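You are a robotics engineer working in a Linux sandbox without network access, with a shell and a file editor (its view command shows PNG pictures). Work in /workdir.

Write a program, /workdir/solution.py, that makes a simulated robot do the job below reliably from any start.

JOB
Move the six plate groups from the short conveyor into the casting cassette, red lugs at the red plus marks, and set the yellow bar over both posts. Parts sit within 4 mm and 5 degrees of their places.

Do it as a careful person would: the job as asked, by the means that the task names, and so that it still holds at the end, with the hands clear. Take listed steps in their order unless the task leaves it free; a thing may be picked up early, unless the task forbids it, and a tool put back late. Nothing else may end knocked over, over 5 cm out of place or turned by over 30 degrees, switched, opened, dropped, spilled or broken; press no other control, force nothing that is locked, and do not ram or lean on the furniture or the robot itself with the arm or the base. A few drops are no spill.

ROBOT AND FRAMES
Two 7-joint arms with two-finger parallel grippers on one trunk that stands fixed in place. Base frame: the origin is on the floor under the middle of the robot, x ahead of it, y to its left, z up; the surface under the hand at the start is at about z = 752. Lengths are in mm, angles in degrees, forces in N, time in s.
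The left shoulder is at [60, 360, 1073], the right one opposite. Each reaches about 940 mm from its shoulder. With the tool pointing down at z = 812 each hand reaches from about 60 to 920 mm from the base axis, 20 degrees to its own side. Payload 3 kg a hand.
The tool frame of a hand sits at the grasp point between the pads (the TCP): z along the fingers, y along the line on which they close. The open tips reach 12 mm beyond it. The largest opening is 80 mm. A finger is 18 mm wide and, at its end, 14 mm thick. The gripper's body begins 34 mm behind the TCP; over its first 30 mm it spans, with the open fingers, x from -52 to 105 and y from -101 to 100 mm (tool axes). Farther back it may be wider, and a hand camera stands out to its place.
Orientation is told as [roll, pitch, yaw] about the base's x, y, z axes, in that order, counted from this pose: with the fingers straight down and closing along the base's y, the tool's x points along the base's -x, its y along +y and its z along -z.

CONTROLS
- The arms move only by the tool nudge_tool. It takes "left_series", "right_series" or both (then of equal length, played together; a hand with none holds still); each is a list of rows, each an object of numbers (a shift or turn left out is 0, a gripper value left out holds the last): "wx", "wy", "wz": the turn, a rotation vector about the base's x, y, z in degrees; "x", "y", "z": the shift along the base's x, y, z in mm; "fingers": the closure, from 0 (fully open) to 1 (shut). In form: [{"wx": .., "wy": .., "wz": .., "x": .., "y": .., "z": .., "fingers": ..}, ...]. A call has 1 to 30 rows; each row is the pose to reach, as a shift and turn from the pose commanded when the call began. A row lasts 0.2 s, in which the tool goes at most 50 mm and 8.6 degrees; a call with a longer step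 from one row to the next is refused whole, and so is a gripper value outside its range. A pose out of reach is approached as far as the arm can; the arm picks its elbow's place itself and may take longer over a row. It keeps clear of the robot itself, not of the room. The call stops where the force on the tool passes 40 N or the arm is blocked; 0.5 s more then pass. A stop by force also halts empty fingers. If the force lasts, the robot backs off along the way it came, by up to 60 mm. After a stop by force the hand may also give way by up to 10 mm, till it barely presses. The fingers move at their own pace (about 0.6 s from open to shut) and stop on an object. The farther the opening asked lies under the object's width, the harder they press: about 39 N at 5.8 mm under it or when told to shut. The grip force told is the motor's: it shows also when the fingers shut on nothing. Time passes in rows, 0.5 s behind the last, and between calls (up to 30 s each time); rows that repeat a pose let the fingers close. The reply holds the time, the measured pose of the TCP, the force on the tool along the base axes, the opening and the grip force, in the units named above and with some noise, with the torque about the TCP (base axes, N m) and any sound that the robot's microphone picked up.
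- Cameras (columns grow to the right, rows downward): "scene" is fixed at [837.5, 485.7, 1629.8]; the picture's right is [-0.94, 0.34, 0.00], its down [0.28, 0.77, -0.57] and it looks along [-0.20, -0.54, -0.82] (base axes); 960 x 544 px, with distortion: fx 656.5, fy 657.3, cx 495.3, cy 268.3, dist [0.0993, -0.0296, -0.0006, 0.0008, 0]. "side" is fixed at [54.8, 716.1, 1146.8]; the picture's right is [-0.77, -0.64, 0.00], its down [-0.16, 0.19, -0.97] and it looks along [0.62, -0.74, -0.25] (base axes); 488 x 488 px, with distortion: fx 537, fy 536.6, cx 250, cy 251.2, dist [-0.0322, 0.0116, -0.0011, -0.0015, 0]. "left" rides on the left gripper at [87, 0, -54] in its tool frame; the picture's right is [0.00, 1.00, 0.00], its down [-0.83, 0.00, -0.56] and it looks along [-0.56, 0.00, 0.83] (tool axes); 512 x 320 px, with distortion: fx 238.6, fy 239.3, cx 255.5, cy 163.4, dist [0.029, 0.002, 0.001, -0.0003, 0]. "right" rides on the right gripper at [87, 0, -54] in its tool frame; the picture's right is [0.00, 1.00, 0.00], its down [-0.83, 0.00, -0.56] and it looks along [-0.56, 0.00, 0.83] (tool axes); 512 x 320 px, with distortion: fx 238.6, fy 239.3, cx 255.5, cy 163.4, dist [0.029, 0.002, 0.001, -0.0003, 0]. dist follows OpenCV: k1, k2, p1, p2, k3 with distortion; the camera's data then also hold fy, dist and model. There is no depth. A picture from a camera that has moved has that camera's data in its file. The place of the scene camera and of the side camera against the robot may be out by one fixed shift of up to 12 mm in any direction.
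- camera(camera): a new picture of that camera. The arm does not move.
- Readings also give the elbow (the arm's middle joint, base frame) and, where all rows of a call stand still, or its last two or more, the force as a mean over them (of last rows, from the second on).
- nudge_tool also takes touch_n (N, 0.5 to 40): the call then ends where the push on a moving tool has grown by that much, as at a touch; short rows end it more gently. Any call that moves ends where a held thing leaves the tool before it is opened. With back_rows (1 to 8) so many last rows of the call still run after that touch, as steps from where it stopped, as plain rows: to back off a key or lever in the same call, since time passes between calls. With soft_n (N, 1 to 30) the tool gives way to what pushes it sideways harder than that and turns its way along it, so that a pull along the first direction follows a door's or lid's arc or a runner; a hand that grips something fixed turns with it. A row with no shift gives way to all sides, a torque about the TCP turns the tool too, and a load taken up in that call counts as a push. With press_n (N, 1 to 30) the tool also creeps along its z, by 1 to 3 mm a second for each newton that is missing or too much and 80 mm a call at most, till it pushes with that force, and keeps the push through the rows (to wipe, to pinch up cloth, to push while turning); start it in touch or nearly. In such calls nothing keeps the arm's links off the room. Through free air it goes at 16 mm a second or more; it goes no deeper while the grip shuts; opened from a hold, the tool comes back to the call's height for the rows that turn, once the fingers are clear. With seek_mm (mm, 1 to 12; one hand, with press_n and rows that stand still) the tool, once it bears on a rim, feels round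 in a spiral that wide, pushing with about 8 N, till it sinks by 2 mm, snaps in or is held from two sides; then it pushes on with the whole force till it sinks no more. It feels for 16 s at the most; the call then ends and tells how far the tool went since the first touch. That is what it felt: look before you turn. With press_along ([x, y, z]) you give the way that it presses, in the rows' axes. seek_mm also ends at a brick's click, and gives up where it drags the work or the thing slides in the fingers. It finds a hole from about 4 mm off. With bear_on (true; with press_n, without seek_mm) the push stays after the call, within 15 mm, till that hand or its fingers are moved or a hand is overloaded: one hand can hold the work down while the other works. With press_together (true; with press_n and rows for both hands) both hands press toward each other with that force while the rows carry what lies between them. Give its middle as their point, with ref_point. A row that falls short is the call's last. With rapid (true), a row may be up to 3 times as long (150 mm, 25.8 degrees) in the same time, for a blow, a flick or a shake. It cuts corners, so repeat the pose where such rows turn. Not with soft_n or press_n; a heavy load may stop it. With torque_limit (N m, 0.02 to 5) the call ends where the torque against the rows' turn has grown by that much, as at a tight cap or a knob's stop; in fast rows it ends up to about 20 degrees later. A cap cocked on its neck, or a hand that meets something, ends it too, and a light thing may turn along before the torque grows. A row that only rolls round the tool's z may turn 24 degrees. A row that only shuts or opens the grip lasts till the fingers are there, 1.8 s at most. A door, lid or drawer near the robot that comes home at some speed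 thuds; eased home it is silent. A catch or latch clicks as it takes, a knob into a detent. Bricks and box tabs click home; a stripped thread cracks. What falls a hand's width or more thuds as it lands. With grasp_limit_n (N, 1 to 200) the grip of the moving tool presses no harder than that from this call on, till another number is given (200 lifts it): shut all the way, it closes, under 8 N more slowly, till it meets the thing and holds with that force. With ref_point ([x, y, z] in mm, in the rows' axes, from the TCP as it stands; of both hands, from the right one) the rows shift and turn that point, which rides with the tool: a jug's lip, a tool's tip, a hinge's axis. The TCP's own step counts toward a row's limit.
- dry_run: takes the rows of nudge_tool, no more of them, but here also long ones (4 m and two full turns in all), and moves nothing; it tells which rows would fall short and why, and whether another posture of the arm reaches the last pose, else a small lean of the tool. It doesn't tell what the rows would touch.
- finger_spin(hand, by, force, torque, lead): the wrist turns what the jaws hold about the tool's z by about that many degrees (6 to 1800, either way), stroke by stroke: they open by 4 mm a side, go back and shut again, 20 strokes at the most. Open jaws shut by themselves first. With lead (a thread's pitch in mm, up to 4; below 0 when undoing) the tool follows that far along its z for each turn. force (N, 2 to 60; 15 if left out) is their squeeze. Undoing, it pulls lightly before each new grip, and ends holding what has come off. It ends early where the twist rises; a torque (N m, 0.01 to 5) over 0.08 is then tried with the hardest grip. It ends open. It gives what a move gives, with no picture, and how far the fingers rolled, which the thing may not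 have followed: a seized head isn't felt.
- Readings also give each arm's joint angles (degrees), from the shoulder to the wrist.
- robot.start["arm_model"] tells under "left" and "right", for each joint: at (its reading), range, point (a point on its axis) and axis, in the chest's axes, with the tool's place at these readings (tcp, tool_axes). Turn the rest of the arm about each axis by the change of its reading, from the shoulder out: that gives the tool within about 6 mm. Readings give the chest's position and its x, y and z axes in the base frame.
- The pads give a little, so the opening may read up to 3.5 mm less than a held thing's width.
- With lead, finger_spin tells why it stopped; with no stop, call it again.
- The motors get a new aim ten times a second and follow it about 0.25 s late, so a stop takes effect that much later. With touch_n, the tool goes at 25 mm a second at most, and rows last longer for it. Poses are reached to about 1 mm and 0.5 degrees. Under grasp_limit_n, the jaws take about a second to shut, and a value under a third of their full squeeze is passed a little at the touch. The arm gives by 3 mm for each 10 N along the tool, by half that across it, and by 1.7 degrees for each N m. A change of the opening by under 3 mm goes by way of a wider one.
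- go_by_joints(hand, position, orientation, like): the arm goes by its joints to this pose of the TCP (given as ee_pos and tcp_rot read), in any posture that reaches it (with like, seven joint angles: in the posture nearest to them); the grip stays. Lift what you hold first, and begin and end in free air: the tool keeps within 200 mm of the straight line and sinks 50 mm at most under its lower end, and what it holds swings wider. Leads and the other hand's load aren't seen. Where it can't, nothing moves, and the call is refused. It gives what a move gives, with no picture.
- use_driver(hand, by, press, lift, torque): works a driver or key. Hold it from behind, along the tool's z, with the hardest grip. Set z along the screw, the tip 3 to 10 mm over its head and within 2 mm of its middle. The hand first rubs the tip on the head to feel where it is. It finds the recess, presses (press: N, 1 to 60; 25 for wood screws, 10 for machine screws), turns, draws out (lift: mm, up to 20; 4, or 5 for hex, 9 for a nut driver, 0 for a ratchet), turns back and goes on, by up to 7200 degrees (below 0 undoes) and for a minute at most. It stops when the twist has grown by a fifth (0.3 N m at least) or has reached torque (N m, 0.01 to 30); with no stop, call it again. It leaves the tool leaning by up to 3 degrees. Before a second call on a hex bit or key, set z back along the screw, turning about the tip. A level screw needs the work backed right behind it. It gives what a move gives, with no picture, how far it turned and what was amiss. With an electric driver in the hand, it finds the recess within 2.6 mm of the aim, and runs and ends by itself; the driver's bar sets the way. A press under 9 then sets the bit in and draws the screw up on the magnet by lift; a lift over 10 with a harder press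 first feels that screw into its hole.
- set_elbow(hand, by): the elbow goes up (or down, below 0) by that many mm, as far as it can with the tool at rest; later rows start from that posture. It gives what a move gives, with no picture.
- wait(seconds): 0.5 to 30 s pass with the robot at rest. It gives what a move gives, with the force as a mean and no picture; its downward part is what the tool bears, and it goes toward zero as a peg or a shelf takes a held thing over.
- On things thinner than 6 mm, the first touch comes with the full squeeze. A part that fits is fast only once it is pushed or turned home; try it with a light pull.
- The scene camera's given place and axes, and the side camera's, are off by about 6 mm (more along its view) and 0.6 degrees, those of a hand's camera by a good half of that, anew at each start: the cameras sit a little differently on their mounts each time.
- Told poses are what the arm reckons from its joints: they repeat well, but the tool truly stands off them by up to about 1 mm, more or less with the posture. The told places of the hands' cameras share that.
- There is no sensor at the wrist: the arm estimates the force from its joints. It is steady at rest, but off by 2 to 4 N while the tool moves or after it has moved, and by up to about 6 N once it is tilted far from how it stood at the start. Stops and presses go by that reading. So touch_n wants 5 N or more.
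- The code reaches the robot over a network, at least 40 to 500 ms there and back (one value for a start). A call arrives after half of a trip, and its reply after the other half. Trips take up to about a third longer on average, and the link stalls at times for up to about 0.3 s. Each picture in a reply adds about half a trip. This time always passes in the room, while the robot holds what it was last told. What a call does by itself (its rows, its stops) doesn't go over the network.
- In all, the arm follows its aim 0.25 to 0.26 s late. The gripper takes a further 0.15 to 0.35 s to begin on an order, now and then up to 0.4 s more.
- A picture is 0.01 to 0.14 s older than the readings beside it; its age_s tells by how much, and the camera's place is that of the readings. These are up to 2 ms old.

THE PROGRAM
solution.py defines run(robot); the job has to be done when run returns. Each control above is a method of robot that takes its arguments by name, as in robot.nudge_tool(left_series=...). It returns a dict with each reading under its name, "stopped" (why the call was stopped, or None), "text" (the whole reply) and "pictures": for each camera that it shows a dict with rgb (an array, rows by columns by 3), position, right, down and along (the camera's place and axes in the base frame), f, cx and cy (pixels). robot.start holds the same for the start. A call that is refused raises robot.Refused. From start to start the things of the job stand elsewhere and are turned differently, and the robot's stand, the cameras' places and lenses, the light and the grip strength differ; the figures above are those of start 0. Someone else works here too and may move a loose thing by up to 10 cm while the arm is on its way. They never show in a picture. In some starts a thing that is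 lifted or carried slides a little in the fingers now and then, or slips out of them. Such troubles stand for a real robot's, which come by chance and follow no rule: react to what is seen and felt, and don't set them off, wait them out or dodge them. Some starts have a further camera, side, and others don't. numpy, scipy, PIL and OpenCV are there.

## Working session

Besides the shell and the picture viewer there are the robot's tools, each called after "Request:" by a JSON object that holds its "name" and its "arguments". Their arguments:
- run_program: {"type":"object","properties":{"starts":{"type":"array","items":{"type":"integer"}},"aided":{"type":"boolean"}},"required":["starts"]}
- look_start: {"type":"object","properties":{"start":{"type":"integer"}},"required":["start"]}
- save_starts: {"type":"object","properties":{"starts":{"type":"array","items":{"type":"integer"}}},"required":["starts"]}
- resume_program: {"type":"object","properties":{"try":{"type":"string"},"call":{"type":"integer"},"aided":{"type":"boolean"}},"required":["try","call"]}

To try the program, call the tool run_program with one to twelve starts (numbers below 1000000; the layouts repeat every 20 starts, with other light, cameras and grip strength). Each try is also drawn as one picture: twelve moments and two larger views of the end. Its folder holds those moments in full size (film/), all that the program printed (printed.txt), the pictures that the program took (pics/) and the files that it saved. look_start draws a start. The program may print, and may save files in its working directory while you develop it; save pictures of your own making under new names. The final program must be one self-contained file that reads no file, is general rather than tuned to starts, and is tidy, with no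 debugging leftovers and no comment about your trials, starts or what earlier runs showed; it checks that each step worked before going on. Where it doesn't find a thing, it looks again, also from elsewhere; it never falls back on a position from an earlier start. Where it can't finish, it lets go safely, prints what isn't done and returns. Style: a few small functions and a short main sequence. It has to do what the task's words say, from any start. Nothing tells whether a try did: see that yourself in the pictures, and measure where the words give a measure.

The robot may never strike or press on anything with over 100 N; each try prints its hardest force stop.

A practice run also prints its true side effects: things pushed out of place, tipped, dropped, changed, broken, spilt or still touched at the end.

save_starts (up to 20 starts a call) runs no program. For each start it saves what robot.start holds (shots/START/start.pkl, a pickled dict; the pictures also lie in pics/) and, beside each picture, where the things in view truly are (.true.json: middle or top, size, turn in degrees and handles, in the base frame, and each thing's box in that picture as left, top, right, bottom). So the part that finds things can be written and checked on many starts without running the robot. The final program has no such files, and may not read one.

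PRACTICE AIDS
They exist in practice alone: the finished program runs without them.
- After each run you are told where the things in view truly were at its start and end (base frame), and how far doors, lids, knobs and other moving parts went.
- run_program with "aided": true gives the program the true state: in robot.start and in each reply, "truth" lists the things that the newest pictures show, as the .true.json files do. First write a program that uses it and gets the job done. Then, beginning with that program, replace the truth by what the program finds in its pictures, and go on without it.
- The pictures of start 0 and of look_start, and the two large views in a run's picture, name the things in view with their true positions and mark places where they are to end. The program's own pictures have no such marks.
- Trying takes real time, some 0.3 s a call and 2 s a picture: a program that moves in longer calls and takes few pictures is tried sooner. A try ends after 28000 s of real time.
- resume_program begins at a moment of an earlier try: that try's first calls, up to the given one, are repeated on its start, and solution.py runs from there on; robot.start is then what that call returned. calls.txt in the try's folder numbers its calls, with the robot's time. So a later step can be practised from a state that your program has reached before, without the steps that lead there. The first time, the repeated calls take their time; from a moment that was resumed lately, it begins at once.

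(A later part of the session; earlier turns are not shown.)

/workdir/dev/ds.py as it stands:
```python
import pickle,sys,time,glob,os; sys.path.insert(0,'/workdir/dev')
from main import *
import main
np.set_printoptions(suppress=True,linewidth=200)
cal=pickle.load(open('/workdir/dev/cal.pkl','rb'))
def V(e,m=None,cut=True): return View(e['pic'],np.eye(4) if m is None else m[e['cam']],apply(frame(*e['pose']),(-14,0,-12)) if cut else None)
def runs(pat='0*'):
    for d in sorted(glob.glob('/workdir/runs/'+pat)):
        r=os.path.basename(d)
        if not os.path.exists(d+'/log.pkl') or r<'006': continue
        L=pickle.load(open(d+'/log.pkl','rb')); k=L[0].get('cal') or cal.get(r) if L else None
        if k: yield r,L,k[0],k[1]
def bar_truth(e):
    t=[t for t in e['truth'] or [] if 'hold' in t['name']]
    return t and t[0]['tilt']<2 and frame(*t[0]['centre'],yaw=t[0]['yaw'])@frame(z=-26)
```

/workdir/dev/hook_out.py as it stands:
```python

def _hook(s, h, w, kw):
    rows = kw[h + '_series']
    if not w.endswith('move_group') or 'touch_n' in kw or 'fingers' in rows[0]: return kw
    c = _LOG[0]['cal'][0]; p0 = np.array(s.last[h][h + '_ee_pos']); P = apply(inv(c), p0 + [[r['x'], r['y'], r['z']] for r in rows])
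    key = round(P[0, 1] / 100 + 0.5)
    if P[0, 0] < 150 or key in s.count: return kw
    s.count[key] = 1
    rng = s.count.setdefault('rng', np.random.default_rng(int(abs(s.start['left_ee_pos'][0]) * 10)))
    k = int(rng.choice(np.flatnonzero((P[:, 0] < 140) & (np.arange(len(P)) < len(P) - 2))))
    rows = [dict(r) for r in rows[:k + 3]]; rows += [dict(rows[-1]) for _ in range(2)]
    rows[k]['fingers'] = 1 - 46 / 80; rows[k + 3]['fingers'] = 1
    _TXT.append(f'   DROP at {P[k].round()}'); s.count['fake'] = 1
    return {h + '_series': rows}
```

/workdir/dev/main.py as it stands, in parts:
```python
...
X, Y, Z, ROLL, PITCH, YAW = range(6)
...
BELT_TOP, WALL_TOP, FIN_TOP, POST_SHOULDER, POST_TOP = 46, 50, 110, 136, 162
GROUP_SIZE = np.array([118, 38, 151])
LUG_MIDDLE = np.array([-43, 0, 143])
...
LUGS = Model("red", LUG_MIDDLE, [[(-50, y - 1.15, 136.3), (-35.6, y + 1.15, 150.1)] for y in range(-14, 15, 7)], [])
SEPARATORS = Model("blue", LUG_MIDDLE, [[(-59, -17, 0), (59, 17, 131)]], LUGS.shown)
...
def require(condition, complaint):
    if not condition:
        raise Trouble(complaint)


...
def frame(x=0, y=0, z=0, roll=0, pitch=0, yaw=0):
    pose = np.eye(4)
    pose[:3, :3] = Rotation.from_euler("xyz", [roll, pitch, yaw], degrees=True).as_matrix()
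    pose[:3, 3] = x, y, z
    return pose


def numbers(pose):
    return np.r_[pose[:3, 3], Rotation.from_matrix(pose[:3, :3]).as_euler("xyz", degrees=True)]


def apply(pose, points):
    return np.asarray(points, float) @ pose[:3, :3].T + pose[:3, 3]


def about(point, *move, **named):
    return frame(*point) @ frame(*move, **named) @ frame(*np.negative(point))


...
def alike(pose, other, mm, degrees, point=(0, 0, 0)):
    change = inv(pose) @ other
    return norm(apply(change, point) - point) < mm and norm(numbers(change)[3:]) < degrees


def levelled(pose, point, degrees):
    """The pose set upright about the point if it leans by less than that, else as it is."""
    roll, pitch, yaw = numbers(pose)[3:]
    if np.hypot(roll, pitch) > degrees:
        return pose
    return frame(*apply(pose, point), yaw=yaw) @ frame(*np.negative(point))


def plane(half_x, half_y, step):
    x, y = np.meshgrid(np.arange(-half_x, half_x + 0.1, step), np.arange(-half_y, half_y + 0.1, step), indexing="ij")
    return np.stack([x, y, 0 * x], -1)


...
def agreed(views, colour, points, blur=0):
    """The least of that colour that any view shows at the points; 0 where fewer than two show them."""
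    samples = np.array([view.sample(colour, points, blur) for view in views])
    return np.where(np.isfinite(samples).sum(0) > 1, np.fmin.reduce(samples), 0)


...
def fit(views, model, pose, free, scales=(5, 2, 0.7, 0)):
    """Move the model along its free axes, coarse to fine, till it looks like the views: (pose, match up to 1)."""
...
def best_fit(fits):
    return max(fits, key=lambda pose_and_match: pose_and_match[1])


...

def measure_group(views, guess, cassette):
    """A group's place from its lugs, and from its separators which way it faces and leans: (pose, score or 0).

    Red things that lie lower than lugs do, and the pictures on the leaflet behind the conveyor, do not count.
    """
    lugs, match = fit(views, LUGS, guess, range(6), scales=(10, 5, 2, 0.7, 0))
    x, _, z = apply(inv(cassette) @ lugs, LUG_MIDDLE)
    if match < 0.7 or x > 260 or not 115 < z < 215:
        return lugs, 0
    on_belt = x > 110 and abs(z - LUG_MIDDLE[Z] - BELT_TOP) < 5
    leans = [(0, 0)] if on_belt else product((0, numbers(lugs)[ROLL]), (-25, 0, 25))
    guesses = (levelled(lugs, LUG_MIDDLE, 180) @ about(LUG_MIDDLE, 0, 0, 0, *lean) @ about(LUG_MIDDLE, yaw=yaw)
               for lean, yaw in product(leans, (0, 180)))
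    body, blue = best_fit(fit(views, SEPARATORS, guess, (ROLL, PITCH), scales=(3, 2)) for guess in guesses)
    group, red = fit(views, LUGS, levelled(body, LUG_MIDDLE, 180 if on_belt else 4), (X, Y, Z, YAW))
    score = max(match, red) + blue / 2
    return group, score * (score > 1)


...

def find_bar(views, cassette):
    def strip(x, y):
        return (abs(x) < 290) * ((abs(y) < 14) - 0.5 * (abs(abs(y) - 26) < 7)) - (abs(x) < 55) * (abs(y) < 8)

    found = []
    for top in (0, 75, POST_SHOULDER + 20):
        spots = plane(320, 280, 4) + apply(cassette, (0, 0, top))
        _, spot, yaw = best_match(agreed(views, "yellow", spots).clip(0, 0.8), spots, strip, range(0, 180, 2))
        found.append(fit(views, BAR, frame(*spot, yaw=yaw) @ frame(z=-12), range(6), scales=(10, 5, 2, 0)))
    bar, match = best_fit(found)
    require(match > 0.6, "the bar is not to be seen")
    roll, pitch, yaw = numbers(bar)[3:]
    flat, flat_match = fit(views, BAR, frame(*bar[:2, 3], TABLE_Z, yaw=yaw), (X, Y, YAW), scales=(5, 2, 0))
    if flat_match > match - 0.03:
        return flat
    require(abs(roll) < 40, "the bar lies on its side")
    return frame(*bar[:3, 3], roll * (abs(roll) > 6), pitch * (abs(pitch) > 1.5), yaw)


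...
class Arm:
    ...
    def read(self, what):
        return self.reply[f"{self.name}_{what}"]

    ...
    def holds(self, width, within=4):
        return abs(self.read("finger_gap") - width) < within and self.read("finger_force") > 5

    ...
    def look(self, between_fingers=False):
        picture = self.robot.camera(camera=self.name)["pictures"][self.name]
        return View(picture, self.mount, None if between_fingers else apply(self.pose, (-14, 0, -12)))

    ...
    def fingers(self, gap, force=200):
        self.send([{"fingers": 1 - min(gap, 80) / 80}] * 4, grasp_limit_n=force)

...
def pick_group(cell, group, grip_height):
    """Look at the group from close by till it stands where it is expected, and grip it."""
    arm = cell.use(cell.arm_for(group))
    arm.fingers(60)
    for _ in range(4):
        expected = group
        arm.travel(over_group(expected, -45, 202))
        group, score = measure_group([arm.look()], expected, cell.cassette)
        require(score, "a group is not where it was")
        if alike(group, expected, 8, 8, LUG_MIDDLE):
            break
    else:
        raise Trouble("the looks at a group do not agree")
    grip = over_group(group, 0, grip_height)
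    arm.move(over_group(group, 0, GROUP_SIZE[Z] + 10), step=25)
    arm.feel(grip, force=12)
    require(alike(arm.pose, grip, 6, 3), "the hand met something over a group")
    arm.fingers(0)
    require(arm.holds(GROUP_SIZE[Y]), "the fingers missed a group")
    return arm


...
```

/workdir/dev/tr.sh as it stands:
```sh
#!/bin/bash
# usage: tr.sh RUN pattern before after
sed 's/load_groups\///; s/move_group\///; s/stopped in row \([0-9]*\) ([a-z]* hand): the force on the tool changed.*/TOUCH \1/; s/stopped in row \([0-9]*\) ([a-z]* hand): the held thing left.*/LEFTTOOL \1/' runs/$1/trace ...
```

```bash
cd /workdir/dev && cat > t31.py <<'E'
from ds import *
D=pickle.load(open('strays.pkl','rb'))
for n,d in enumerate(D):
    if n%2!=int(sys.argv[1]): continue
    O=[V(e,d['m']) for e in d['es'][:4]]; C=[V(d['es'][4],d['m'])]; T=d['true']; up=levelled(T,LUG_MIDDLE,180); out=''
    for views in O,C:
        lugs,_=fit(views,LUGS,up,range(6),scales=(10,5,2,0.7,0))
        out+=' | L %3.0f%4.0f '%tuple(numbers(lugs)[3:5])
        for p in (-25,0,25):
            g,s=fit(views,SEPARATORS,up@about(LUG_MIDDLE,pitch=p),(ROLL,PITCH),scales=(10,6,3,2))
            out+=' %3.0f%4.0f .%02d;'%(*numbers(g)[3:5],s*100)
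    print('%2d %3.0f%4.0f'%(n,*numbers(T)[3:5]),out,flush=True)
E
(OMP_NUM_THREADS=1 timeout 560 python t31.py 0 > /tmp/a0 2>&1 & OMP_NUM_THREADS=1 timeout 560 python t31.py 1 > /tmp/a1 2>&1; wait); sort -n /tmp/a0 /tmp/a1
```

```text
 0  -0  -0  | L  -4   0   -3 -23 .36;  -2   3 .57;  -4   3 .58; | L   0  -2   -0  -4 .65;  -0  -1 .64;  -4   4 .47;
 1  -0  -0  | L  -7   0    4 -21 .39;  -2   3 .74;  -2   3 .75; | L   1  -3    0  -2 .74;   0  -1 .76;   0   1 .76;
 2  -0  -0  | L  -5  -3   -4 -22 .33;  -2   3 .66;  -3   3 .67; | L   1  -2   -0  -3 .70;  -0  -1 .71;  -2   5 .63;
 3  -0  -0  | L  -4   1   -4 -22 .37;  -2   4 .60;  -2   4 .63; | L   0  -3   -0  -5 .66;  -0  -1 .65;  -3   5 .44;
 4  -0   0  | L -11  -5   -2   2 .72;  -2   3 .74;  -5  14 .65; | L   1  -2   -0  -3 .71;  -0   0 .68;  -5   6 .41;
 5  -0   0  | L  -5  -3   -2  -5 .57;  -3   3 .66;  -3   3 .68; | L   1  -3    0  -3 .71;  -0  -0 .73;  -1   3 .65;
 6  -1   3  | L  -1  -1   -1   3 .85;  -2   4 .85;  -2   4 .84; | L   0   2    0   3 .76;   0   7 .67;  -0  17 .52;
 7  -0   4  | L   5  -5    5  -8 .40;   2   8 .68;   2   9 .69; | L   1   3    1  -1 .55;   1   4 .57;   2  11 .50;
 8  -0   2  | L   0  -6   -0   2 .78;  -0   2 .77;  -0   2 .76; | L   0  -4   -0   1 .83;  -0   3 .76;   2  19 .47;
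 9   1   3  | L   2  -1    2   4 .84;   2   5 .84;   3   5 .84; | L   1  -1    0   2 .79;   0   5 .73;   0  13 .59;
10   1 -21  | L  -7 -12   -0 -19 .63;  -1 -19 .61;  12  -2 .50; | L   2 -23   -2 -18 .60;  -3  -0 .59;  -8  14 .56;
11   0   3  | L  -1  -3   -1   4 .82;  -1   4 .83;  -1   4 .82; | L  -0   1    0   2 .82;   0   6 .72;   1  14 .57;
12   1   4  | L   6  -8    2  -8 .37;   1   8 .65;   0   8 .65; | L   1  -2    1  -1 .63;   1   4 .67;   1   5 .67;
13 -35  -5  | L -25  -8    6  -7 .42; -31  -2 .62;   6   2 .45; | L  18 -11  -26 -17 .59;  10  11 .26;   0  22 .17;
14  -0   2  | L  -1  -4   -1   2 .82;  -1   4 .81;  -2   4 .82; | L   1  -2   -0   2 .77;  -0   5 .72;  -0  17 .52;
15  -0   3  | L   7  -4    6 -30 .24;   2   7 .68;   3   8 .66; | L   1   1    1  -1 .72;   1   5 .70;   1  11 .57;
16  -1   3  | L   3  -2   -1   3 .79;  -1   3 .79;  -1   3 .79; | L  -0  -0   -1   3 .76;   0   7 .66;   3  21 .44;
17   1 -14  | L  -1 -11    2 -12 .69;   2 -10 .67;  16   2 .42; | L   4 -15   -7 -13 .39;  -7   2 .42;  -1  21 .37;
18   0   3  | L  -1  -2    0   4 .83;   1   4 .83;   0   4 .83; | L   1   3    1   2 .72;   1   5 .69;  -2  17 .51;
19   0   3  | L  -0  -1   -0   3 .81;  -0   4 .81;  -0   5 .80; | L   1   2    0   2 .74;   1   5 .68;  -1  16 .47;
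20   0   3  | L   5  -3    0   3 .77;   0   3 .78;  -0   3 .77; | L   0   1   -0   2 .79;  -1   9 .67;  -2  19 .50;
21  -0   3  | L  -1  -2   -1   3 .84;  -2   4 .84;  -2   4 .85; | L   0   1   -0   3 .76;  -0   7 .67;  -1  18 .46;
22  -0   0  | L   6  -6    7 -12 .41;   1   5 .68;   1   5 .68; | L   1  -2    0  -1 .57;   0   0 .59;   1   9 .53;
23   1   2  | L   6  -8    0   2 .75;   0   3 .74;   0   2 .73; | L   1  -6   -0   1 .83;   0   4 .74;   3  22 .53;
24   0   3  | L   3  -6    1   4 .85;   1   5 .85;   2   5 .85; | L   1  -1    0   3 .80;   0   5 .77;   1  12 .59;
25   4 -12  | L  -4  -9    4  -9 .62;   4  -9 .63;  13  -2 .48; | L   6 -16    2 -12 .65;   0  -4 .62;  -3  13 .55;
26  -1   3  | L  -3  -2    0   3 .78;   0   4 .75;  -0   4 .75; | L   1   2    0   3 .76;   0   5 .70;   1  20 .48;
27   0   3  | L  -1  -4   -1   4 .83;  -1   4 .82;  -2   5 .82; | L   0   1   -0   2 .80;   0   6 .73;  -1  15 .53;
28   1   4  | L   5  -7    2 -12 .25;   0   8 .66;   0   8 .67; | L   1   0    1  -1 .61;   1   3 .66;   2   7 .60;
29 -30  -4  | L  29 -18    3  -9 .39;   3  -1 .45;   4   1 .45; | L  29 -10   -2 -19 .54;  -3  -1 .52;  -1  14 .44;
30  -1   3  | L -12  -7   -2   3 .76;  -1   3 .74;  -1   3 .73; | L  -0  -1   -0   0 .77;   0   4 .73;   2  11 .57;
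31  -1 -23  | L  -0  -8   -0 -21 .69;  -0 -20 .71;   0 -14 .64; | L  -0 -23    1  -8 .67;  -2  11 .58;  -3  20 .49;
```

```bash
cd /workdir && dev/tr.sh 015_start12 "DROP at|truth.*plat|group .*pick_group|passed its" | grep -v '^--' | tail -32; dev/tr.sh 015_start12 "passed its" 22 6 | grep -v "fit pick" | cut -c1-170
```

```text
   group pick_group/measure_group 1.19 centre [769.1, -91.1, 872.7] [0.0, 0.0, -86.2]
   DROP at [ 67.  42. 199.]
   group pick_group/measure_group 1.36 centre [766.7, -0.4, 872.8] [0.0, 0.0, -0.9]
   DROP at [ 92. 150. 239.]
   group pick_group/measure_group 1.35 centre [675.8, 0.7, 877.9] [0.0, 0.0, -2.0]
   group pick_group/measure_group 1.39 centre [765.3, -298.8, 873.0] [0.0, 0.0, -0.4]
   DROP at [ 127. -148.  239.]
   group pick_group/measure_group 1.34 centre [678.4, -301.4, 873.2] [0.3, -23.1, 0.7]
   group pick_group/measure_group 1.30 centre [679.3, -302.2, 874.5] [-0.2, -23.9, 0.6]
507.9 #146 seat_group right n7 [573.8, -190.5, 963.9] [-0.1, 0.9, 179.5] F [-2.5, -0.5, -7.7] gap 38.0 33.3 stopped in row 6 (right hand): the force on the tool passed its limit at 41 N (the
   group pick_group/measure_group 1.30 centre [679.3, -302.2, 874.5] [-0.2, -23.9, 0.6]
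484.1 #139 pick_group right n6 [645.3, -301.8, 952.7] [-0.3, -23.9, 0.8] F [0.4, 0.2, -2.0] gap 59.7 0.1  
487.0 #140 pick_group right n11 [660.5, -302.2, 917.5] [0.3, -23.9, 0.5] F [0.2, 0.0, -0.9] gap 59.7 0.0  
489.1 #141 pick_group right n4 [660.6, -302.2, 917.4] [0.1, -23.9, 0.5] F [0.7, -0.5, -1.2] gap 38.0 32.7  
   route [[135, -151, 133, 1], [85, -151, 133, 1], [65, -96, 148, 21], [65, -96, 133, 21], [0, -80, 133, 21], [0, -80, 133, 150], [0, -40, 133, 180]]
494.2 #142 move_group right n22 [640.3, -246.0, 1021.3] [0.1, -0.1, 20.4] F [0.8, -1.0, -14.2] gap 38.0 32.8  
      truth ('red-', (639.0, -247.0, 974.0), 20.0, 1)
500.8 #143 move_group right n30 [575.6, -230.5, 1006.8] [0.1, 0.0, 81.3] F [0.2, 0.4, -13.2] gap 38.0 33.6  
      truth ('red-', (575.0, -233.0, 959.0), 81.0, 1)
505.7 #144 move_group right n21 [575.7, -189.3, 1006.9] [0.0, -0.1, 179.8] F [1.2, 0.4, -13.9] gap 38.0 33.0  
      truth ('red-', (577.0, -190.0, 959.0), 180.0, 1)
505.7 #145 picture 41 seat_group/group_in_hand
   fit seat_group/group_in_hand/fit red 0.98 centre [577.8, -190.1, 959.8] [-0.0, 0.8, 179.5] moved [-3.4, 0.8, -0.6, -0.0, 0.9, -0.3]
507.9 #146 seat_group right n7 [573.8, -190.5, 963.9] [-0.1, 0.9, 179.5] F [-2.5, -0.5, -7.7] gap 38.0 33.3 stopped in row 6 (right hand): the force on the tool passed it
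      truth ('red-', (575.0, -191.0, 919.0), 180.0, 4)
509.1 #147  right n3 [573.8, -190.4, 963.9] [-0.1, 0.9, 179.5] F [-2.4, -0.9, -7.1] gap 38.0 32.7  
510.4 #148  right n30 [573.8, -190.7, 963.9] [-0.1, 0.7, 179.5] F [-0.5, 0.8, -10.0] gap 38.0 32.7 TOUCH 3
512.3 #149  right n4 [574.5, -190.4, 963.6] [-0.1, 0.7, 179.5] F [0.9, 0.9, -1.6] gap 54.0 0.2  
      truth ('red-', (541.0, -192.0, 853.0), 180.0, 59)
514.3 #150  right n7 [574.1, -190.6, 1051.6] [-0.1, 0.7, 179.5] F [0.6, 0.7, -1.2] gap 54.0 0.1  
```

```bash
cd /workdir/dev && cp main.py main_v015.py && python - <<'E'
s=open('main.py').read()
old=s[s.index('def measure_group'):s.index('def find_bar')]
new='''def measure_group(views, guess, cassette, turns):
    """A group's place from its lugs, and from its separators which way it leans and faces: (pose, score or 0).

    The turns (roll, pitch, yaw) are the attitudes to start from. Red things that lie lower than lugs do, and
    the pictures on the leaflet behind the conveyor, do not count.
    """
    lugs, match = fit(views, LUGS, guess, range(6), scales=(10, 5, 2, 0.7, 0))
    x, _, z = apply(inv(cassette) @ lugs, LUG_MIDDLE)
    if match < 0.7 or x > 260 or not 115 < z < 215:
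        return lugs, 0
    on_belt = x > 110 and abs(z - LUG_MIDDLE[Z] - BELT_TOP) < 5
    guesses = (levelled(lugs, LUG_MIDDLE, 180) @ about(LUG_MIDDLE, 0, 0, 0, *turn) for turn in turns[:2 if on_belt else None])
    body, blue = best_fit(fit(views, SEPARATORS, guess, (ROLL, PITCH), scales=SC[len(views) > 1]) for guess in guesses)
    group, red = fit(views, LUGS, levelled(body, LUG_MIDDLE, 180 if on_belt else 4), (X, Y, Z, YAW))
    score = max(match, red) + blue / 2
    return group, score * (score > 1)
SC = [(3, 2), (10, 6, 3, 2)]

def find_groups(views, cassette):
    """The poses of the groups, the clearest first, starting from red spots on which the views agree."""
    heights = np.arange(108, 210, 6)[:, None] * (0, 0, 1)
    spots = apply(cassette, plane(240, 420, 4)[:, :, None] + heights + (20, 0, 0))
    red = agreed(views, "red", spots, blur=2)
    peaks = (red == ndimage.maximum_filter(red, 9)) & (red > 0.25)
    turns = [(*lean, yaw) for lean in ((0, 0), (30, 0), (-30, 0), (0, 25), (0, -25)) for yaw in (0, 180)]
    found = []
    for spot in spots[peaks]:
        guesses = (frame(*spot, yaw=yaw) @ frame(*-LUG_MIDDLE) for yaw in range(0, 180, 45))
        guess, _ = best_fit(fit(views, LUGS, guess, (X, Y, Z, YAW), scales=(10, 5, 2)) for guess in guesses)
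        found.append(measure_group(views, guess, cassette, turns))
    groups = []
    for pose, score in sorted(found, key=lambda candidate: -candidate[1]):
        if score and not any(alike(pose, other, 25, 999, LUG_MIDDLE) for other in groups):
            groups.append(pose)
    return groups


'''
s=s.replace(old,new).replace("measure_group([arm.look()], expected, cell.cassette)","measure_group([arm.look()], expected, cell.cassette, [(*numbers(expected)[3:5], 0)])")
open('main.py','w').write(s)
E
cat > t32.py <<'E'
from ds import *
import main
D=pickle.load(open('strays.pkl','rb'))
turns = [(*lean, yaw) for lean in ((0, 0), (30, 0), (-30, 0), (0, 25), (0, -25)) for yaw in (0, 180)]
for n,d in enumerate(D):
    if n%2!=int(sys.argv[1]): continue
    O=[V(e,d['m']) for e in d['es'][:4]]; C=[V(d['es'][4],d['m'])]; T=d['true']; out=''
    spot=apply(T,LUG_MIDDLE)+(2,-2,3)
    guess,_=best_fit(fit(O, LUGS, frame(*spot, yaw=yaw) @ frame(*-LUG_MIDDLE), (X, Y, Z, YAW), scales=(10, 5, 2)) for yaw in range(0,180,45))
    for sc in [(3,2),(10,6,3,2)],[(6,3,2),(6,3,2)],[(3,2,2),(8,4,2)]:
        main.SC=sc
        g,s=measure_group(O,guess,d['c'],turns); h,t=measure_group(C,g,d['c'],[(*numbers(g)[3:5],0)])
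        out+=' | %.2f%3.0f%4.0f%3.0f > %.2f%3.0f%4.0f%3.0f'%(s,*numbers(inv(T)@g)[3:],t,*numbers(inv(T)@h)[3:])
    print('%2d %3.0f%4.0f'%(n,*numbers(T)[3:5]),out,flush=True)
E
(OMP_NUM_THREADS=1 timeout 560 python t32.py 0 > /tmp/a0 2>&1 & OMP_NUM_THREADS=1 timeout 560 python t32.py 1 > /tmp/a1 2>&1; wait); sort -n /tmp/a0 /tmp/a1
```

```text
 0  -0  -0  | 1.29 -4   4 -0 > 1.23  0   0  1 | 1.28 -4   4 -0 > 1.23  0   0  1 | 1.28 -4   4 -0 > 1.25  0   0  1
 1  -0  -0  | 1.33 -0   4 -1 > 1.26  0   0 -0 | 1.33 -0   4 -1 > 1.26  0   0 -0 | 1.33  0   5 -1 > 1.27  0   0 -0
 2  -0  -0  | 1.31 -3   4 -1 > 1.25  0   0 -0 | 1.31  0   0 -1 > 1.26  0   0 -0 | 1.31 -2   4 -1 > 1.27  0   0 -0
 3  -0  -0  | 1.29 -3   5 -1 > 1.21  0   0 -0 | 1.30 -3   4 -1 > 1.21  0   0 -0 | 1.30 -3   5 -1 > 1.21  0   0 -0
 4  -0   0  | 1.32 -1   5 -2 > 1.24  0  -0 -0 | 1.31 -0   4 -1 > 1.24  0  -0 -0 | 1.30 -0   5 -1 > 1.24  0  -0 -0
 5  -0   0  | 1.30 -2   4 -2 > 1.26  0  -0 -1 | 1.30  0  -0 -1 > 1.27  0  -0 -1 | 1.30  0  -0 -1 > 1.27  0  -0 -1
 6  -1   3  | 1.40  1  -3 -1 > 1.35  1   1  0 | 1.40  1  -3 -1 > 1.35  1   2  0 | 1.40  1  -3 -1 > 1.34  1   1  0
 7  -0   4  | 1.34  3   4  2 > 1.25  1   0 -0 | 1.32  2   4  1 > 1.26  1   0 -0 | 1.32  1   4  1 > 1.27  1   0 -0
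 8  -0   2  | 1.28  0  -2 -0 > 1.34  0  -2 -1 | 1.29  0  -2 -0 > 1.33  0  -2 -1 | 1.28  0  -2 -0 > 1.33  0  -2 -1
 9   1   3  | 1.37  0   2  0 > 1.33 -1   1  0 | 1.37 -0   1  0 > 1.32 -1   2  0 | 1.38 -0   1  0 > 1.33 -1   1  0
10   1 -21  | 1.27 -5   3  1 > 1.19 -3   2 -1 | 1.29 -4   6  1 > 1.18 -4   4 -1 | 1.28 -6   3  1 > 1.19 -3   2 -1
11   0   3  | 1.39 -0  -3  0 > 1.37 -0  -3  0 | 1.40 -0  -3  0 > 1.35 -0   2  0 | 1.40 -0  -3  0 > 1.36 -0  -3  0
12   1   4  | 1.30 -1   5  1 > 1.30 -1  -4  0 | 1.30 -0   4  1 > 1.29 -1  -4  0 | 1.30 -0   4  1 > 1.30 -1  -4  0
13 -35  -5  | 1.30 -5   2  1 > 1.39 -3   0 -2 | 1.29 -5   2  1 > 1.41 -3   0 -3 | 1.30 -4   2  1 > 1.40 -3   0 -4
14  -0   2  | 1.40  0  -2  0 > 1.35  0  -2  0 | 1.40  0  -2  0 > 1.33  0  -2  0 | 1.41  0  -2  0 > 1.35  0  -2  0
15  -0   3  | 1.35  1   4  3 > 1.31  1   2 -0 | 1.31 -9   2 -3 > 1.32  1   2 -0 | 1.32 -9   2 -3 > 1.33  0   1 -0
16  -1   3  | 1.34 -5  -1 -3 > 1.34  1   1 -0 | 1.34  1  -3 -0 > 1.32  1   2 -0 | 1.34  1  -3 -0 > 1.32  1  -3 -0
17   1 -14  | 1.33  0   1 -0 > 1.20 -0   1 -1 | 1.32 -0   1 -0 > 1.17 -4   5 -2 | 1.33 -0   2 -0 > 1.22  0   1 -0
18   0   3  | 1.39 -1   1  1 > 1.31 -0   1  0 | 1.39 -0  -3  1 > 1.31  0   1  0 | 1.39 -0  -3  1 > 1.31 -0  -3  0
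19   0   3  | 1.38 -0  -3 -0 > 1.33 -0  -3 -0 | 1.38 -0  -3 -0 > 1.31  0   1  0 | 1.38 -0  -3 -0 > 1.31 -0  -3 -0
20   0   3  | 1.28 -0  -3 -0 > 1.34 -0  -3  0 | 1.29 -0  -3 -0 > 1.32 -0   3  0 | 1.29 -0  -3 -0 > 1.34 -0  -3  0
21  -0   3  | 1.40  0  -3  0 > 1.34  0  -3  0 | 1.39  0  -3  0 > 1.34  0   2  0 | 1.40  0  -3  0 > 1.34  0  -3  0
22  -0   0  | 1.33  0   5  1 > 1.27  0  -0  0 | 1.32  0   5  1 > 1.27  0  -0  0 | 1.32  0   5  1 > 1.26  0  -0  0
23   1   2  | 1.29 -0  -2 -0 > 1.34 -1  -2  0 | 1.29 -0  -2 -0 > 1.33 -0   2  0 | 1.29 -0  -2 -0 > 1.34 -1  -2  0
24   0   3  | 1.39 -0   1  1 > 1.33 -0   1 -0 | 1.39 -0   1  1 > 1.33 -0   1 -0 | 1.39 -0   1  1 > 1.33 -0   1 -0
25   4 -12  | 1.29 -4   3 -0 > 1.24 -4   1 -2 | 1.29 -5   4 -0 > 1.24 -5   0 -2 | 1.29 -4   4 -0 > 1.24 -4   1 -2
26  -1   3  | 1.29  1  -3 -2 > 1.33  1  -3 -0 | 1.30  1  -3 -2 > 1.33  1   1 -0 | 1.31  1  -3 -2 > 1.34  1  -3 -0
27   0   3  | 1.39 -0  -3 -1 > 1.35 -0   1 -0 | 1.39 -0  -3 -1 > 1.35 -0   2 -0 | 1.39 -0  -3 -1 > 1.35 -0  -3 -0
28   1   4  | 1.31 -0   4  1 > 1.29  0  -0  1 | 1.30 -0   4  1 > 1.30  0  -0  1 | 1.31 -0   4  1 > 1.29 -1  -4  1
29 -30  -4  | 1.34 -5   2 -1 > 1.36 -4   0 -4 | 1.34 -4   2 -1 > 1.36 -4   0 -5 | 1.33 -4   2 -1 > 1.36 -4   0 -5
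30  -1   3  | 1.29  1  -3 -1 > 1.35  1  -3 -1 | 1.30  1  -3 -1 > 1.34  1  -3 -1 | 1.31  1  -3 -1 > 1.34  1  -3 -1
31  -1 -23  | 1.29  1   5  0 > 1.31  4  14  1 | 1.29  1   5  0 > 1.28  3  19  1 | 1.29  1   5  0 > 1.30  2  18  0
```

```bash
cd /workdir/dev && python - <<'E'
s=open('main.py').read()
s=s.replace('''def measure_group(views, guess, cassette, turns):
    """A group's place from its lugs, and from its separators which way it leans and faces: (pose, score or 0).

    The turns (roll, pitch, yaw) are the attitudes to start from. Red things that lie lower than lugs do, and
    the pictures on the leaflet behind the conveyor, do not count.
''','''def measure_group(views, guess, cassette, leans, headings=(0,)):
    """A group's place from its lugs, and from its separators which way it leans and faces: (pose, score or 0).

    The leans (roll, pitch) and headings are those to start from. Red things that lie lower than lugs do, and
    the pictures on the leaflet behind the conveyor, do not count.
''')
s=s.replace('''    guesses = (levelled(lugs, LUG_MIDDLE, 180) @ about(LUG_MIDDLE, 0, 0, 0, *turn) for turn in turns[:2 if on_belt else None])
    body, blue = best_fit(fit(views, SEPARATORS, guess, (ROLL, PITCH), scales=SC[len(views) > 1]) for guess in guesses)
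''','''    guesses = (levelled(lugs, LUG_MIDDLE, 180) @ about(LUG_MIDDLE, 0, 0, 0, *lean, yaw)
               for lean, yaw in product([(0, 0)] if on_belt else leans, headings))
    body, blue = best_fit(fit(views, SEPARATORS, guess, (ROLL, PITCH), scales=(6, 3, 2)) for guess in guesses)
''').replace("SC = [(3, 2), (10, 6, 3, 2)]\n","\n")
s=s.replace("    turns = [(*lean, yaw) for lean in ((0, 0), (30, 0), (-30, 0), (0, 25), (0, -25)) for yaw in (0, 180)]\n","    leans = (0, 0), (30, 0), (-30, 0), (0, 25), (0, -25)\n")
s=s.replace("measure_group(views, guess, cassette, turns))","measure_group(views, guess, cassette, leans, headings=(0, 180)))")
s=s.replace("[(*numbers(expected)[3:5], 0)])","[numbers(expected)[ROLL:YAW]])")
s=s.replace('''    arm.fingers(60)
''','''    askew = abs(numbers(group)[ROLL]) * 0.6  # so much wider it is to the upright fingers
    arm.fingers(60 + askew)
''').replace('''    require(arm.holds(GROUP_SIZE[Y]), "the fingers missed a group")''','''    require(arm.holds(GROUP_SIZE[Y], within=4 + askew), "the fingers missed a group")''')
open('main.py','w').write(s)
E
cd ..; cat dev/main.py dev/wrap.py dev/hook_out.py > solution.py; dev/tr.sh 015_start1 "DROP at \[ 83" 0 8; sed -n '125,140p' runs/015_start1/calls.txt | cut -c1-120
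```

```text
   DROP at [ 83. 146. 234.]
417.5 #137 move_group left n20 [545.8, -21.1, 960.4] [-0.2, -0.3, -13.4] F [0.1, 0.1, 0.1] gap 0.0 23.7 DROP by the wrapper 
      truth ('red-', (665.0, 103.0, 874.0), -1.0, 3)
      truth ('red-', (560.0, 36.0, 871.0), -1.0, 30)
418.7 #138  left n3 [545.8, -21.0, 960.4] [-0.2, -0.3, -13.4] F [0.2, -0.1, 0.7] gap 0.0 23.9  
420.7 #139  left n7 [545.6, -20.7, 1051.8] [-0.2, -0.3, -13.4] F [-0.8, 1.3, -3.0] gap 0.0 23.5  
423.9 #140 load_groups left n13 [488.9, 9.6, 1172.4] [0.2, 8.0, 0.3] F [-0.7, 0.1, 0.1] gap 0.0 23.5  
423.9 #141 picture 38 load_groups
427.1 #142 load_groups left n12 [419.3, -0.5, 1281.8] [0.0, 10.1, 0.0] F [-0.6, 0.2, 0.2] gap 0.0 22.9  
125 386.1 s nudge_tool
126 387.9 s nudge_tool
127 389.9 s nudge_tool
128 390.1 s camera
129 396.8 s nudge_tool
130 397.8 s nudge_tool
131 399.6 s nudge_tool
132 404.9 s nudge_tool
133 405.0 s camera
134 407.1 s nudge_tool
135 410.1 s nudge_tool
136 411.9 s nudge_tool
137 417.5 s nudge_tool
138 418.7 s nudge_tool
139 420.7 s nudge_tool
140 423.9 s nudge_tool
```

```bash
cd /workdir; cat dev/main.py dev/wrap.py > solution.py
```

```text
(no output)
```

Request:
{"name": "resume_program", "arguments": {"try": "015_start1", "call": 139, "aided": true}}

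```text
start 1: the program ran to its end; ended at 1419 s after 266 calls; force stops 2, the hardest at 44 N; side effects: cas group0 on the floor; picture: runs/016_start1/film.png
truly, at the start (base frame, mm): red-tipped plate group middle [665.0, 100.0, 873.0], turned 0.0 degrees; red-tipped plate group middle [665.0, 0.0, 873.0], turned 0.0 degrees; red-tipped plate group middle [665.0, -100.0, 873.0], turned 0.0 degrees; red-tipped plate group middle [663.0, -199.0, 873.0], turned 0.0 degrees; red-tipped plate group middle [665.0, -300.0, 873.0], turned 0.0 degrees; red-tipped plate group middle [665.0, -400.0, 873.0], turned 0.0 degrees; hold-down bar middle [346.0, -185.0, 766.0], turned -88.0 degrees; leaflet middle [879.0, -142.0, 1073.0], turned -90.0 degrees; cell link middle [475.0, 345.0, 751.0], turned 0.0 degrees; blue connector middle [355.0, -670.0, 756.0], turned 0.0 degrees
truly, at the end (base frame, mm): red-tipped plate group middle [-48.0, 453.0, 19.0], turned 160.0 degrees; red-tipped plate group middle [560.0, 57.0, 850.0], turned -21.0 degrees; red-tipped plate group middle [474.0, -111.0, 827.0], turned 0.0 degrees; red-tipped plate group middle [476.0, -191.0, 827.0], turned -180.0 degrees; red-tipped plate group middle [474.0, -270.0, 827.0], turned 0.0 degrees; red-tipped plate group middle [476.0, -351.0, 827.0], turned -180.0 degrees; hold-down bar middle [306.0, -188.0, 766.0], turned -90.0 degrees; push-in vent plug middle [380.0, 483.0, 758.0], turned -90.0 degrees; cell link middle [475.0, 495.0, 751.0], turned 0.0 degrees; cell link middle [475.0, 545.0, 751.0], turned 0.0 degrees; cell link middle [475.0, 445.0, 751.0], turned 0.0 degrees; blue connector middle [355.0, -670.0, 756.0], turned 0.0 degrees
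Looking again: the right hand was stopped: stopped in row 5 (right hand): the held thing left the tool; the commanded pose is now the measured one
Looking again: the right hand was stopped: stopped in row 4 (right hand): the held thing left the tool; the commanded pose is now the measured one
Looking again: the right hand was stopped: stopped in row 4 (right hand): the held thing left the tool; the commanded pose is now the measured one
Looking again: the right hand was stopped: stopped in row 4 (right hand): the held thing left the tool; the commanded pose is now the measured one
Looking again: the fingers missed a group
Looking again: the right hand was stopped: stopped in row 5 (right hand): the held thing left the tool; the commanded pose is now the measured one
Looking again: the left hand was stopped: stopped in row 8 (left hand): the force on the tool passed its limit at 44 N (the readings are from after the stop); the commanded pose is now the measured one
Looking again: not all six groups are to be seen
Looking again: not all six groups are to be seen
Looking again: not all six groups are to be seen
Looking again: not all six groups are to be seen
Looking again: not all six groups are to be seen
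Looking again: not all six groups are to be seen
Looking again: not all six groups are to be seen
Not done: not all groups sit in the cassette, and the bar is not set.
cpu 509 pictures 80
```

```bash
cd /workdir; dev/tr.sh 016_start1 "." | grep -v "fit \|picture\|locate_cassette\|make_room\|clear_hands" | grep -v "load_groups [lr]" | cut -c1-165 | sed -n '1,200p' | grep -B7 -A4 "LEFTTOOL\|passed its" | head -130
```

```text
   group pick_group/measure_group 1.39 centre [557.6, 29.8, 876.9] [-33.2, -5.3, -5.0]
539.1 #37 pick_group right n6 [552.0, 56.2, 954.1] [-0.2, -5.4, -4.9] F [-0.2, -0.7, 0.9] gap 80.0 0.0  
542.0 #38 pick_group right n11 [556.3, 55.0, 915.6] [0.3, -5.5, -5.0] F [0.6, 0.4, 4.0] gap 80.0 0.1  
544.0 #39 pick_group right n4 [558.0, 53.2, 918.1] [-0.6, -5.2, -4.6] F [0.7, -4.2, 5.7] gap 47.6 32.7  
      truth ('red-', (665.0, 100.0, 873.0), -1.0, 0)
      truth ('red-', (561.0, 33.0, 872.0), -3.0, 28)
   route [[95, 201, 117, -5], [85, 201, 117, -5], [65, 120, 72, 15], [65, 120, 57, 15], [0, 120, 57, 15], [0, 120, 57, 150], [0, 120, 57, 180]]
545.6 #40 move_group right n19 [557.2, 54.6, 957.5] [0.3, -5.5, -5.1] F [0.1, -2.5, 2.7] gap 0.0 26.8 LEFTTOOL 5
      truth ('red-', (560.0, 35.0, 869.0), -5.0, 33)
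546.9 #41  right n3 [556.6, 55.2, 956.7] [0.2, -5.4, -5.0] F [0.4, -0.1, 2.8] gap 0.0 26.9  
548.9 #42  right n7 [556.6, 55.5, 1051.6] [0.2, -5.4, -5.0] F [-0.8, -1.4, 0.2] gap 0.0 27.3  
   group find_groups/measure_group 1.38 centre [475.7, -191.9, 828.2] [0.0, 0.0, -179.7]
--
   group pick_group/measure_group 1.38 centre [557.7, 30.5, 875.0] [-35.8, -5.6, -7.3]
612.5 #56 pick_group right n6 [553.9, 58.1, 950.5] [-0.2, -5.5, -7.2] F [0.4, -0.1, 1.7] gap 79.5 0.0  
615.3 #57 pick_group right n11 [557.7, 58.2, 913.2] [-0.2, -5.5, -7.7] F [1.1, 1.4, 1.5] gap 79.5 0.1  
617.7 #58 pick_group right n4 [558.8, 56.4, 915.3] [-1.5, -5.5, -7.3] F [1.3, -4.1, 7.0] gap 48.4 33.9  
      truth ('red-', (665.0, 101.0, 874.0), -1.0, 1)
      truth ('red-', (560.0, 33.0, 870.0), -6.0, 32)
   route [[96, 202, 117, -8], [85, 202, 117, -8], [65, 120, 72, 12], [65, 120, 57, 12], [0, 120, 57, 12], [0, 120, 57, 150], [0, 120, 57, 180]]
619.2 #59 move_group right n19 [557.6, 59.1, 946.8] [0.2, -5.7, -7.6] F [1.4, -0.4, 0.5] gap 0.0 26.6 LEFTTOOL 4
      truth ('red-', (665.0, 103.0, 874.0), -2.0, 3)
      truth ('red-', (559.0, 35.0, 868.0), -6.0, 35)
620.4 #60  right n3 [557.2, 59.5, 946.1] [0.1, -5.7, -7.5] F [-1.1, -0.5, 2.1] gap 0.0 27.2  
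622.6 #61  right n8 [556.8, 59.6, 1051.9] [0.1, -5.7, -7.5] F [-1.0, 0.0, 1.9] gap 0.0 27.2  
--
   group pick_group/measure_group 1.38 centre [556.7, 30.8, 876.4] [-36.9, -6.6, -9.5]
686.3 #75 pick_group right n6 [552.8, 60.0, 951.5] [-0.1, -6.7, -9.7] F [-2.3, -0.8, 1.7] gap 80.0 0.0  
689.1 #76 pick_group right n11 [556.7, 58.8, 913.5] [-0.1, -6.7, -9.7] F [0.3, -0.9, 1.6] gap 80.0 0.0  
691.2 #77 pick_group right n4 [557.6, 58.2, 916.0] [-1.1, -6.7, -9.0] F [1.9, -2.7, 6.1] gap 48.1 33.6  
      truth ('red-', (665.0, 101.0, 874.0), -2.0, 1)
      truth ('red-', (560.0, 34.0, 869.0), -7.0, 33)
   route [[98, 204, 117, -9], [85, 204, 117, -9], [65, 120, 72, 11], [65, 120, 57, 11], [0, 120, 57, 11], [0, 120, 57, 150], [0, 120, 57, 180]]
692.6 #78 move_group right n19 [555.6, 59.2, 940.9] [0.0, -6.7, -9.2] F [-0.7, 1.3, 0.1] gap 0.0 24.1 LEFTTOOL 4
      truth ('red-', (561.0, 35.0, 868.0), -8.0, 36)
693.8 #79  right n3 [556.7, 59.0, 939.6] [-0.1, -6.8, -9.2] F [-1.5, 0.4, 0.4] gap 0.0 24.0  
696.0 #80  right n8 [556.5, 58.7, 1052.7] [-0.1, -6.8, -9.2] F [-0.2, 0.9, 0.0] gap 0.0 24.6  
   group find_groups/measure_group 1.30 centre [476.6, -361.3, 828.7] [9.7, 1.0, 176.8]
--
   group pick_group/measure_group 1.37 centre [557.0, 30.7, 876.8] [-38.5, -6.0, -11.7]
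760.3 #94 pick_group right n6 [555.3, 59.9, 952.0] [0.0, -5.7, -11.9] F [-0.1, 1.5, 0.4] gap 80.0 0.1  
763.2 #95 pick_group right n11 [558.7, 60.5, 912.9] [-0.1, -6.2, -11.4] F [-0.4, 1.7, 2.6] gap 80.0 0.1  
765.0 #96 pick_group right n4 [559.7, 60.1, 916.8] [-0.7, -6.0, -10.8] F [2.2, 0.4, 10.1] gap 47.3 34.6  
      truth ('red-', (665.0, 101.0, 874.0), -2.0, 2)
      truth ('red-', (561.0, 34.0, 869.0), -9.0, 35)
   route [[98, 206, 117, -11], [85, 206, 117, -11], [65, 120, 72, 9], [65, 120, 57, 9], [0, 120, 57, 9], [0, 120, 57, 150], [0, 120, 57, 180]]
766.4 #97 move_group right n19 [559.4, 60.6, 936.8] [0.0, -6.2, -11.2] F [0.8, -0.8, 15.8] gap 0.0 19.8 LEFTTOOL 4
      truth ('red-', (565.0, 35.0, 867.0), -13.0, 40)
767.6 #98  right n3 [559.5, 60.6, 936.8] [0.0, -6.1, -11.2] F [1.9, 1.2, 14.0] gap 0.0 20.1  
769.9 #99  right n8 [558.2, 59.6, 1045.5] [-0.3, -6.0, -11.1] F [1.2, 2.4, 1.1] gap 0.0 20.0  
   group find_groups/measure_group 1.38 centre [475.9, -191.7, 827.9] [0.0, 0.0, 180.0]
--
   group find_groups/measure_group 1.14 centre [663.8, 106.3, 873.4] [0.0, 0.0, -3.5]
824.1 #109 pick_group left n21 [399.6, 519.8, 1180.1] [0.3, -0.1, 0.3] F [-1.3, 1.0, 0.4] gap 0.0 23.8  
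826.1 #110 pick_group right n4 [400.3, -519.5, 1179.8] [0.0, 0.0, -0.3] F [0.3, 1.5, 0.9] gap 80.0 0.1  
831.5 #111 pick_group right n24 [523.6, 74.5, 981.0] [-0.1, -1.4, -12.6] F [-0.4, -0.5, 2.5] gap 80.0 0.1  
   group pick_group/measure_group 1.39 centre [563.0, 32.6, 875.4] [-42.2, -4.7, -15.6]
833.9 #113 pick_group right n6 [565.2, 64.1, 948.6] [0.0, -4.7, -15.3] F [-1.7, -0.7, 0.9] gap 80.0 0.0  
836.7 #114 pick_group right n11 [568.9, 63.5, 910.3] [0.0, -4.7, -15.8] F [-1.3, 0.0, 1.9] gap 80.0 0.0  
838.7 #115 pick_group right n4 [572.3, 63.8, 935.3] [0.6, -4.7, -15.8] F [1.2, 2.5, 4.7] gap 0.0 26.6 stopped in row 2 (right hand): the force on the tool passed its
      truth ('red-', (665.0, 103.0, 875.0), -2.0, 4)
      truth ('red-', (567.0, 36.0, 866.0), -17.0, 44)
840.0 #116  right n3 [572.3, 64.0, 935.0] [0.7, -4.9, -15.8] F [-2.3, 0.7, 18.3] gap 0.0 26.8  
842.2 #117  right n8 [571.8, 62.9, 1044.2] [0.5, -5.0, -15.8] F [-0.7, 1.2, 2.9] gap 0.0 27.1  
--
   group pick_group/measure_group 1.39 centre [562.8, 33.1, 876.2] [-46.8, -5.2, -20.2]
977.9 #160 pick_group right n6 [568.6, 67.6, 946.7] [0.0, -5.3, -19.9] F [-0.7, 0.7, 0.7] gap 80.0 0.1  
980.7 #161 pick_group right n11 [571.6, 65.9, 908.4] [0.0, -5.3, -20.4] F [0.4, -0.1, 2.0] gap 80.0 0.0  
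983.5 #162 pick_group right n4 [573.8, 64.1, 925.9] [0.0, -5.4, -20.3] F [-6.1, -7.6, 36.4] gap 16.8 33.6  
      truth ('red-', (666.0, 104.0, 875.0), -1.0, 5)
      truth ('red-', (567.0, 36.0, 866.0), -18.0, 45)
   route [[111, 210, 206, -21], [85, 210, 206, -21], [65, 120, 221, -1], [65, 120, 206, -1], [0, 120, 206, -1], [0, 120, 206, 150], [0, 120, 206, 180]]
985.0 #163 move_group right n23 [571.7, 65.5, 948.4] [-0.1, -5.3, -20.3] F [-0.1, 1.4, 4.5] gap 0.0 24.7 LEFTTOOL 5
986.3 #164  right n3 [571.7, 65.9, 947.0] [-0.3, -5.2, -20.2] F [0.4, 1.8, 3.1] gap 0.0 24.7  
988.5 #165  right n8 [571.2, 66.1, 1052.1] [-0.3, -5.2, -20.2] F [0.0, -0.1, 0.5] gap 0.0 24.2  
   group find_groups/measure_group 1.25 centre [468.2, -262.5, 826.9] [7.1, 4.2, -0.2]
   group find_groups/measure_group 1.36 centre [473.5, -111.7, 828.5] [0.0, 0.0, 0.5]
```

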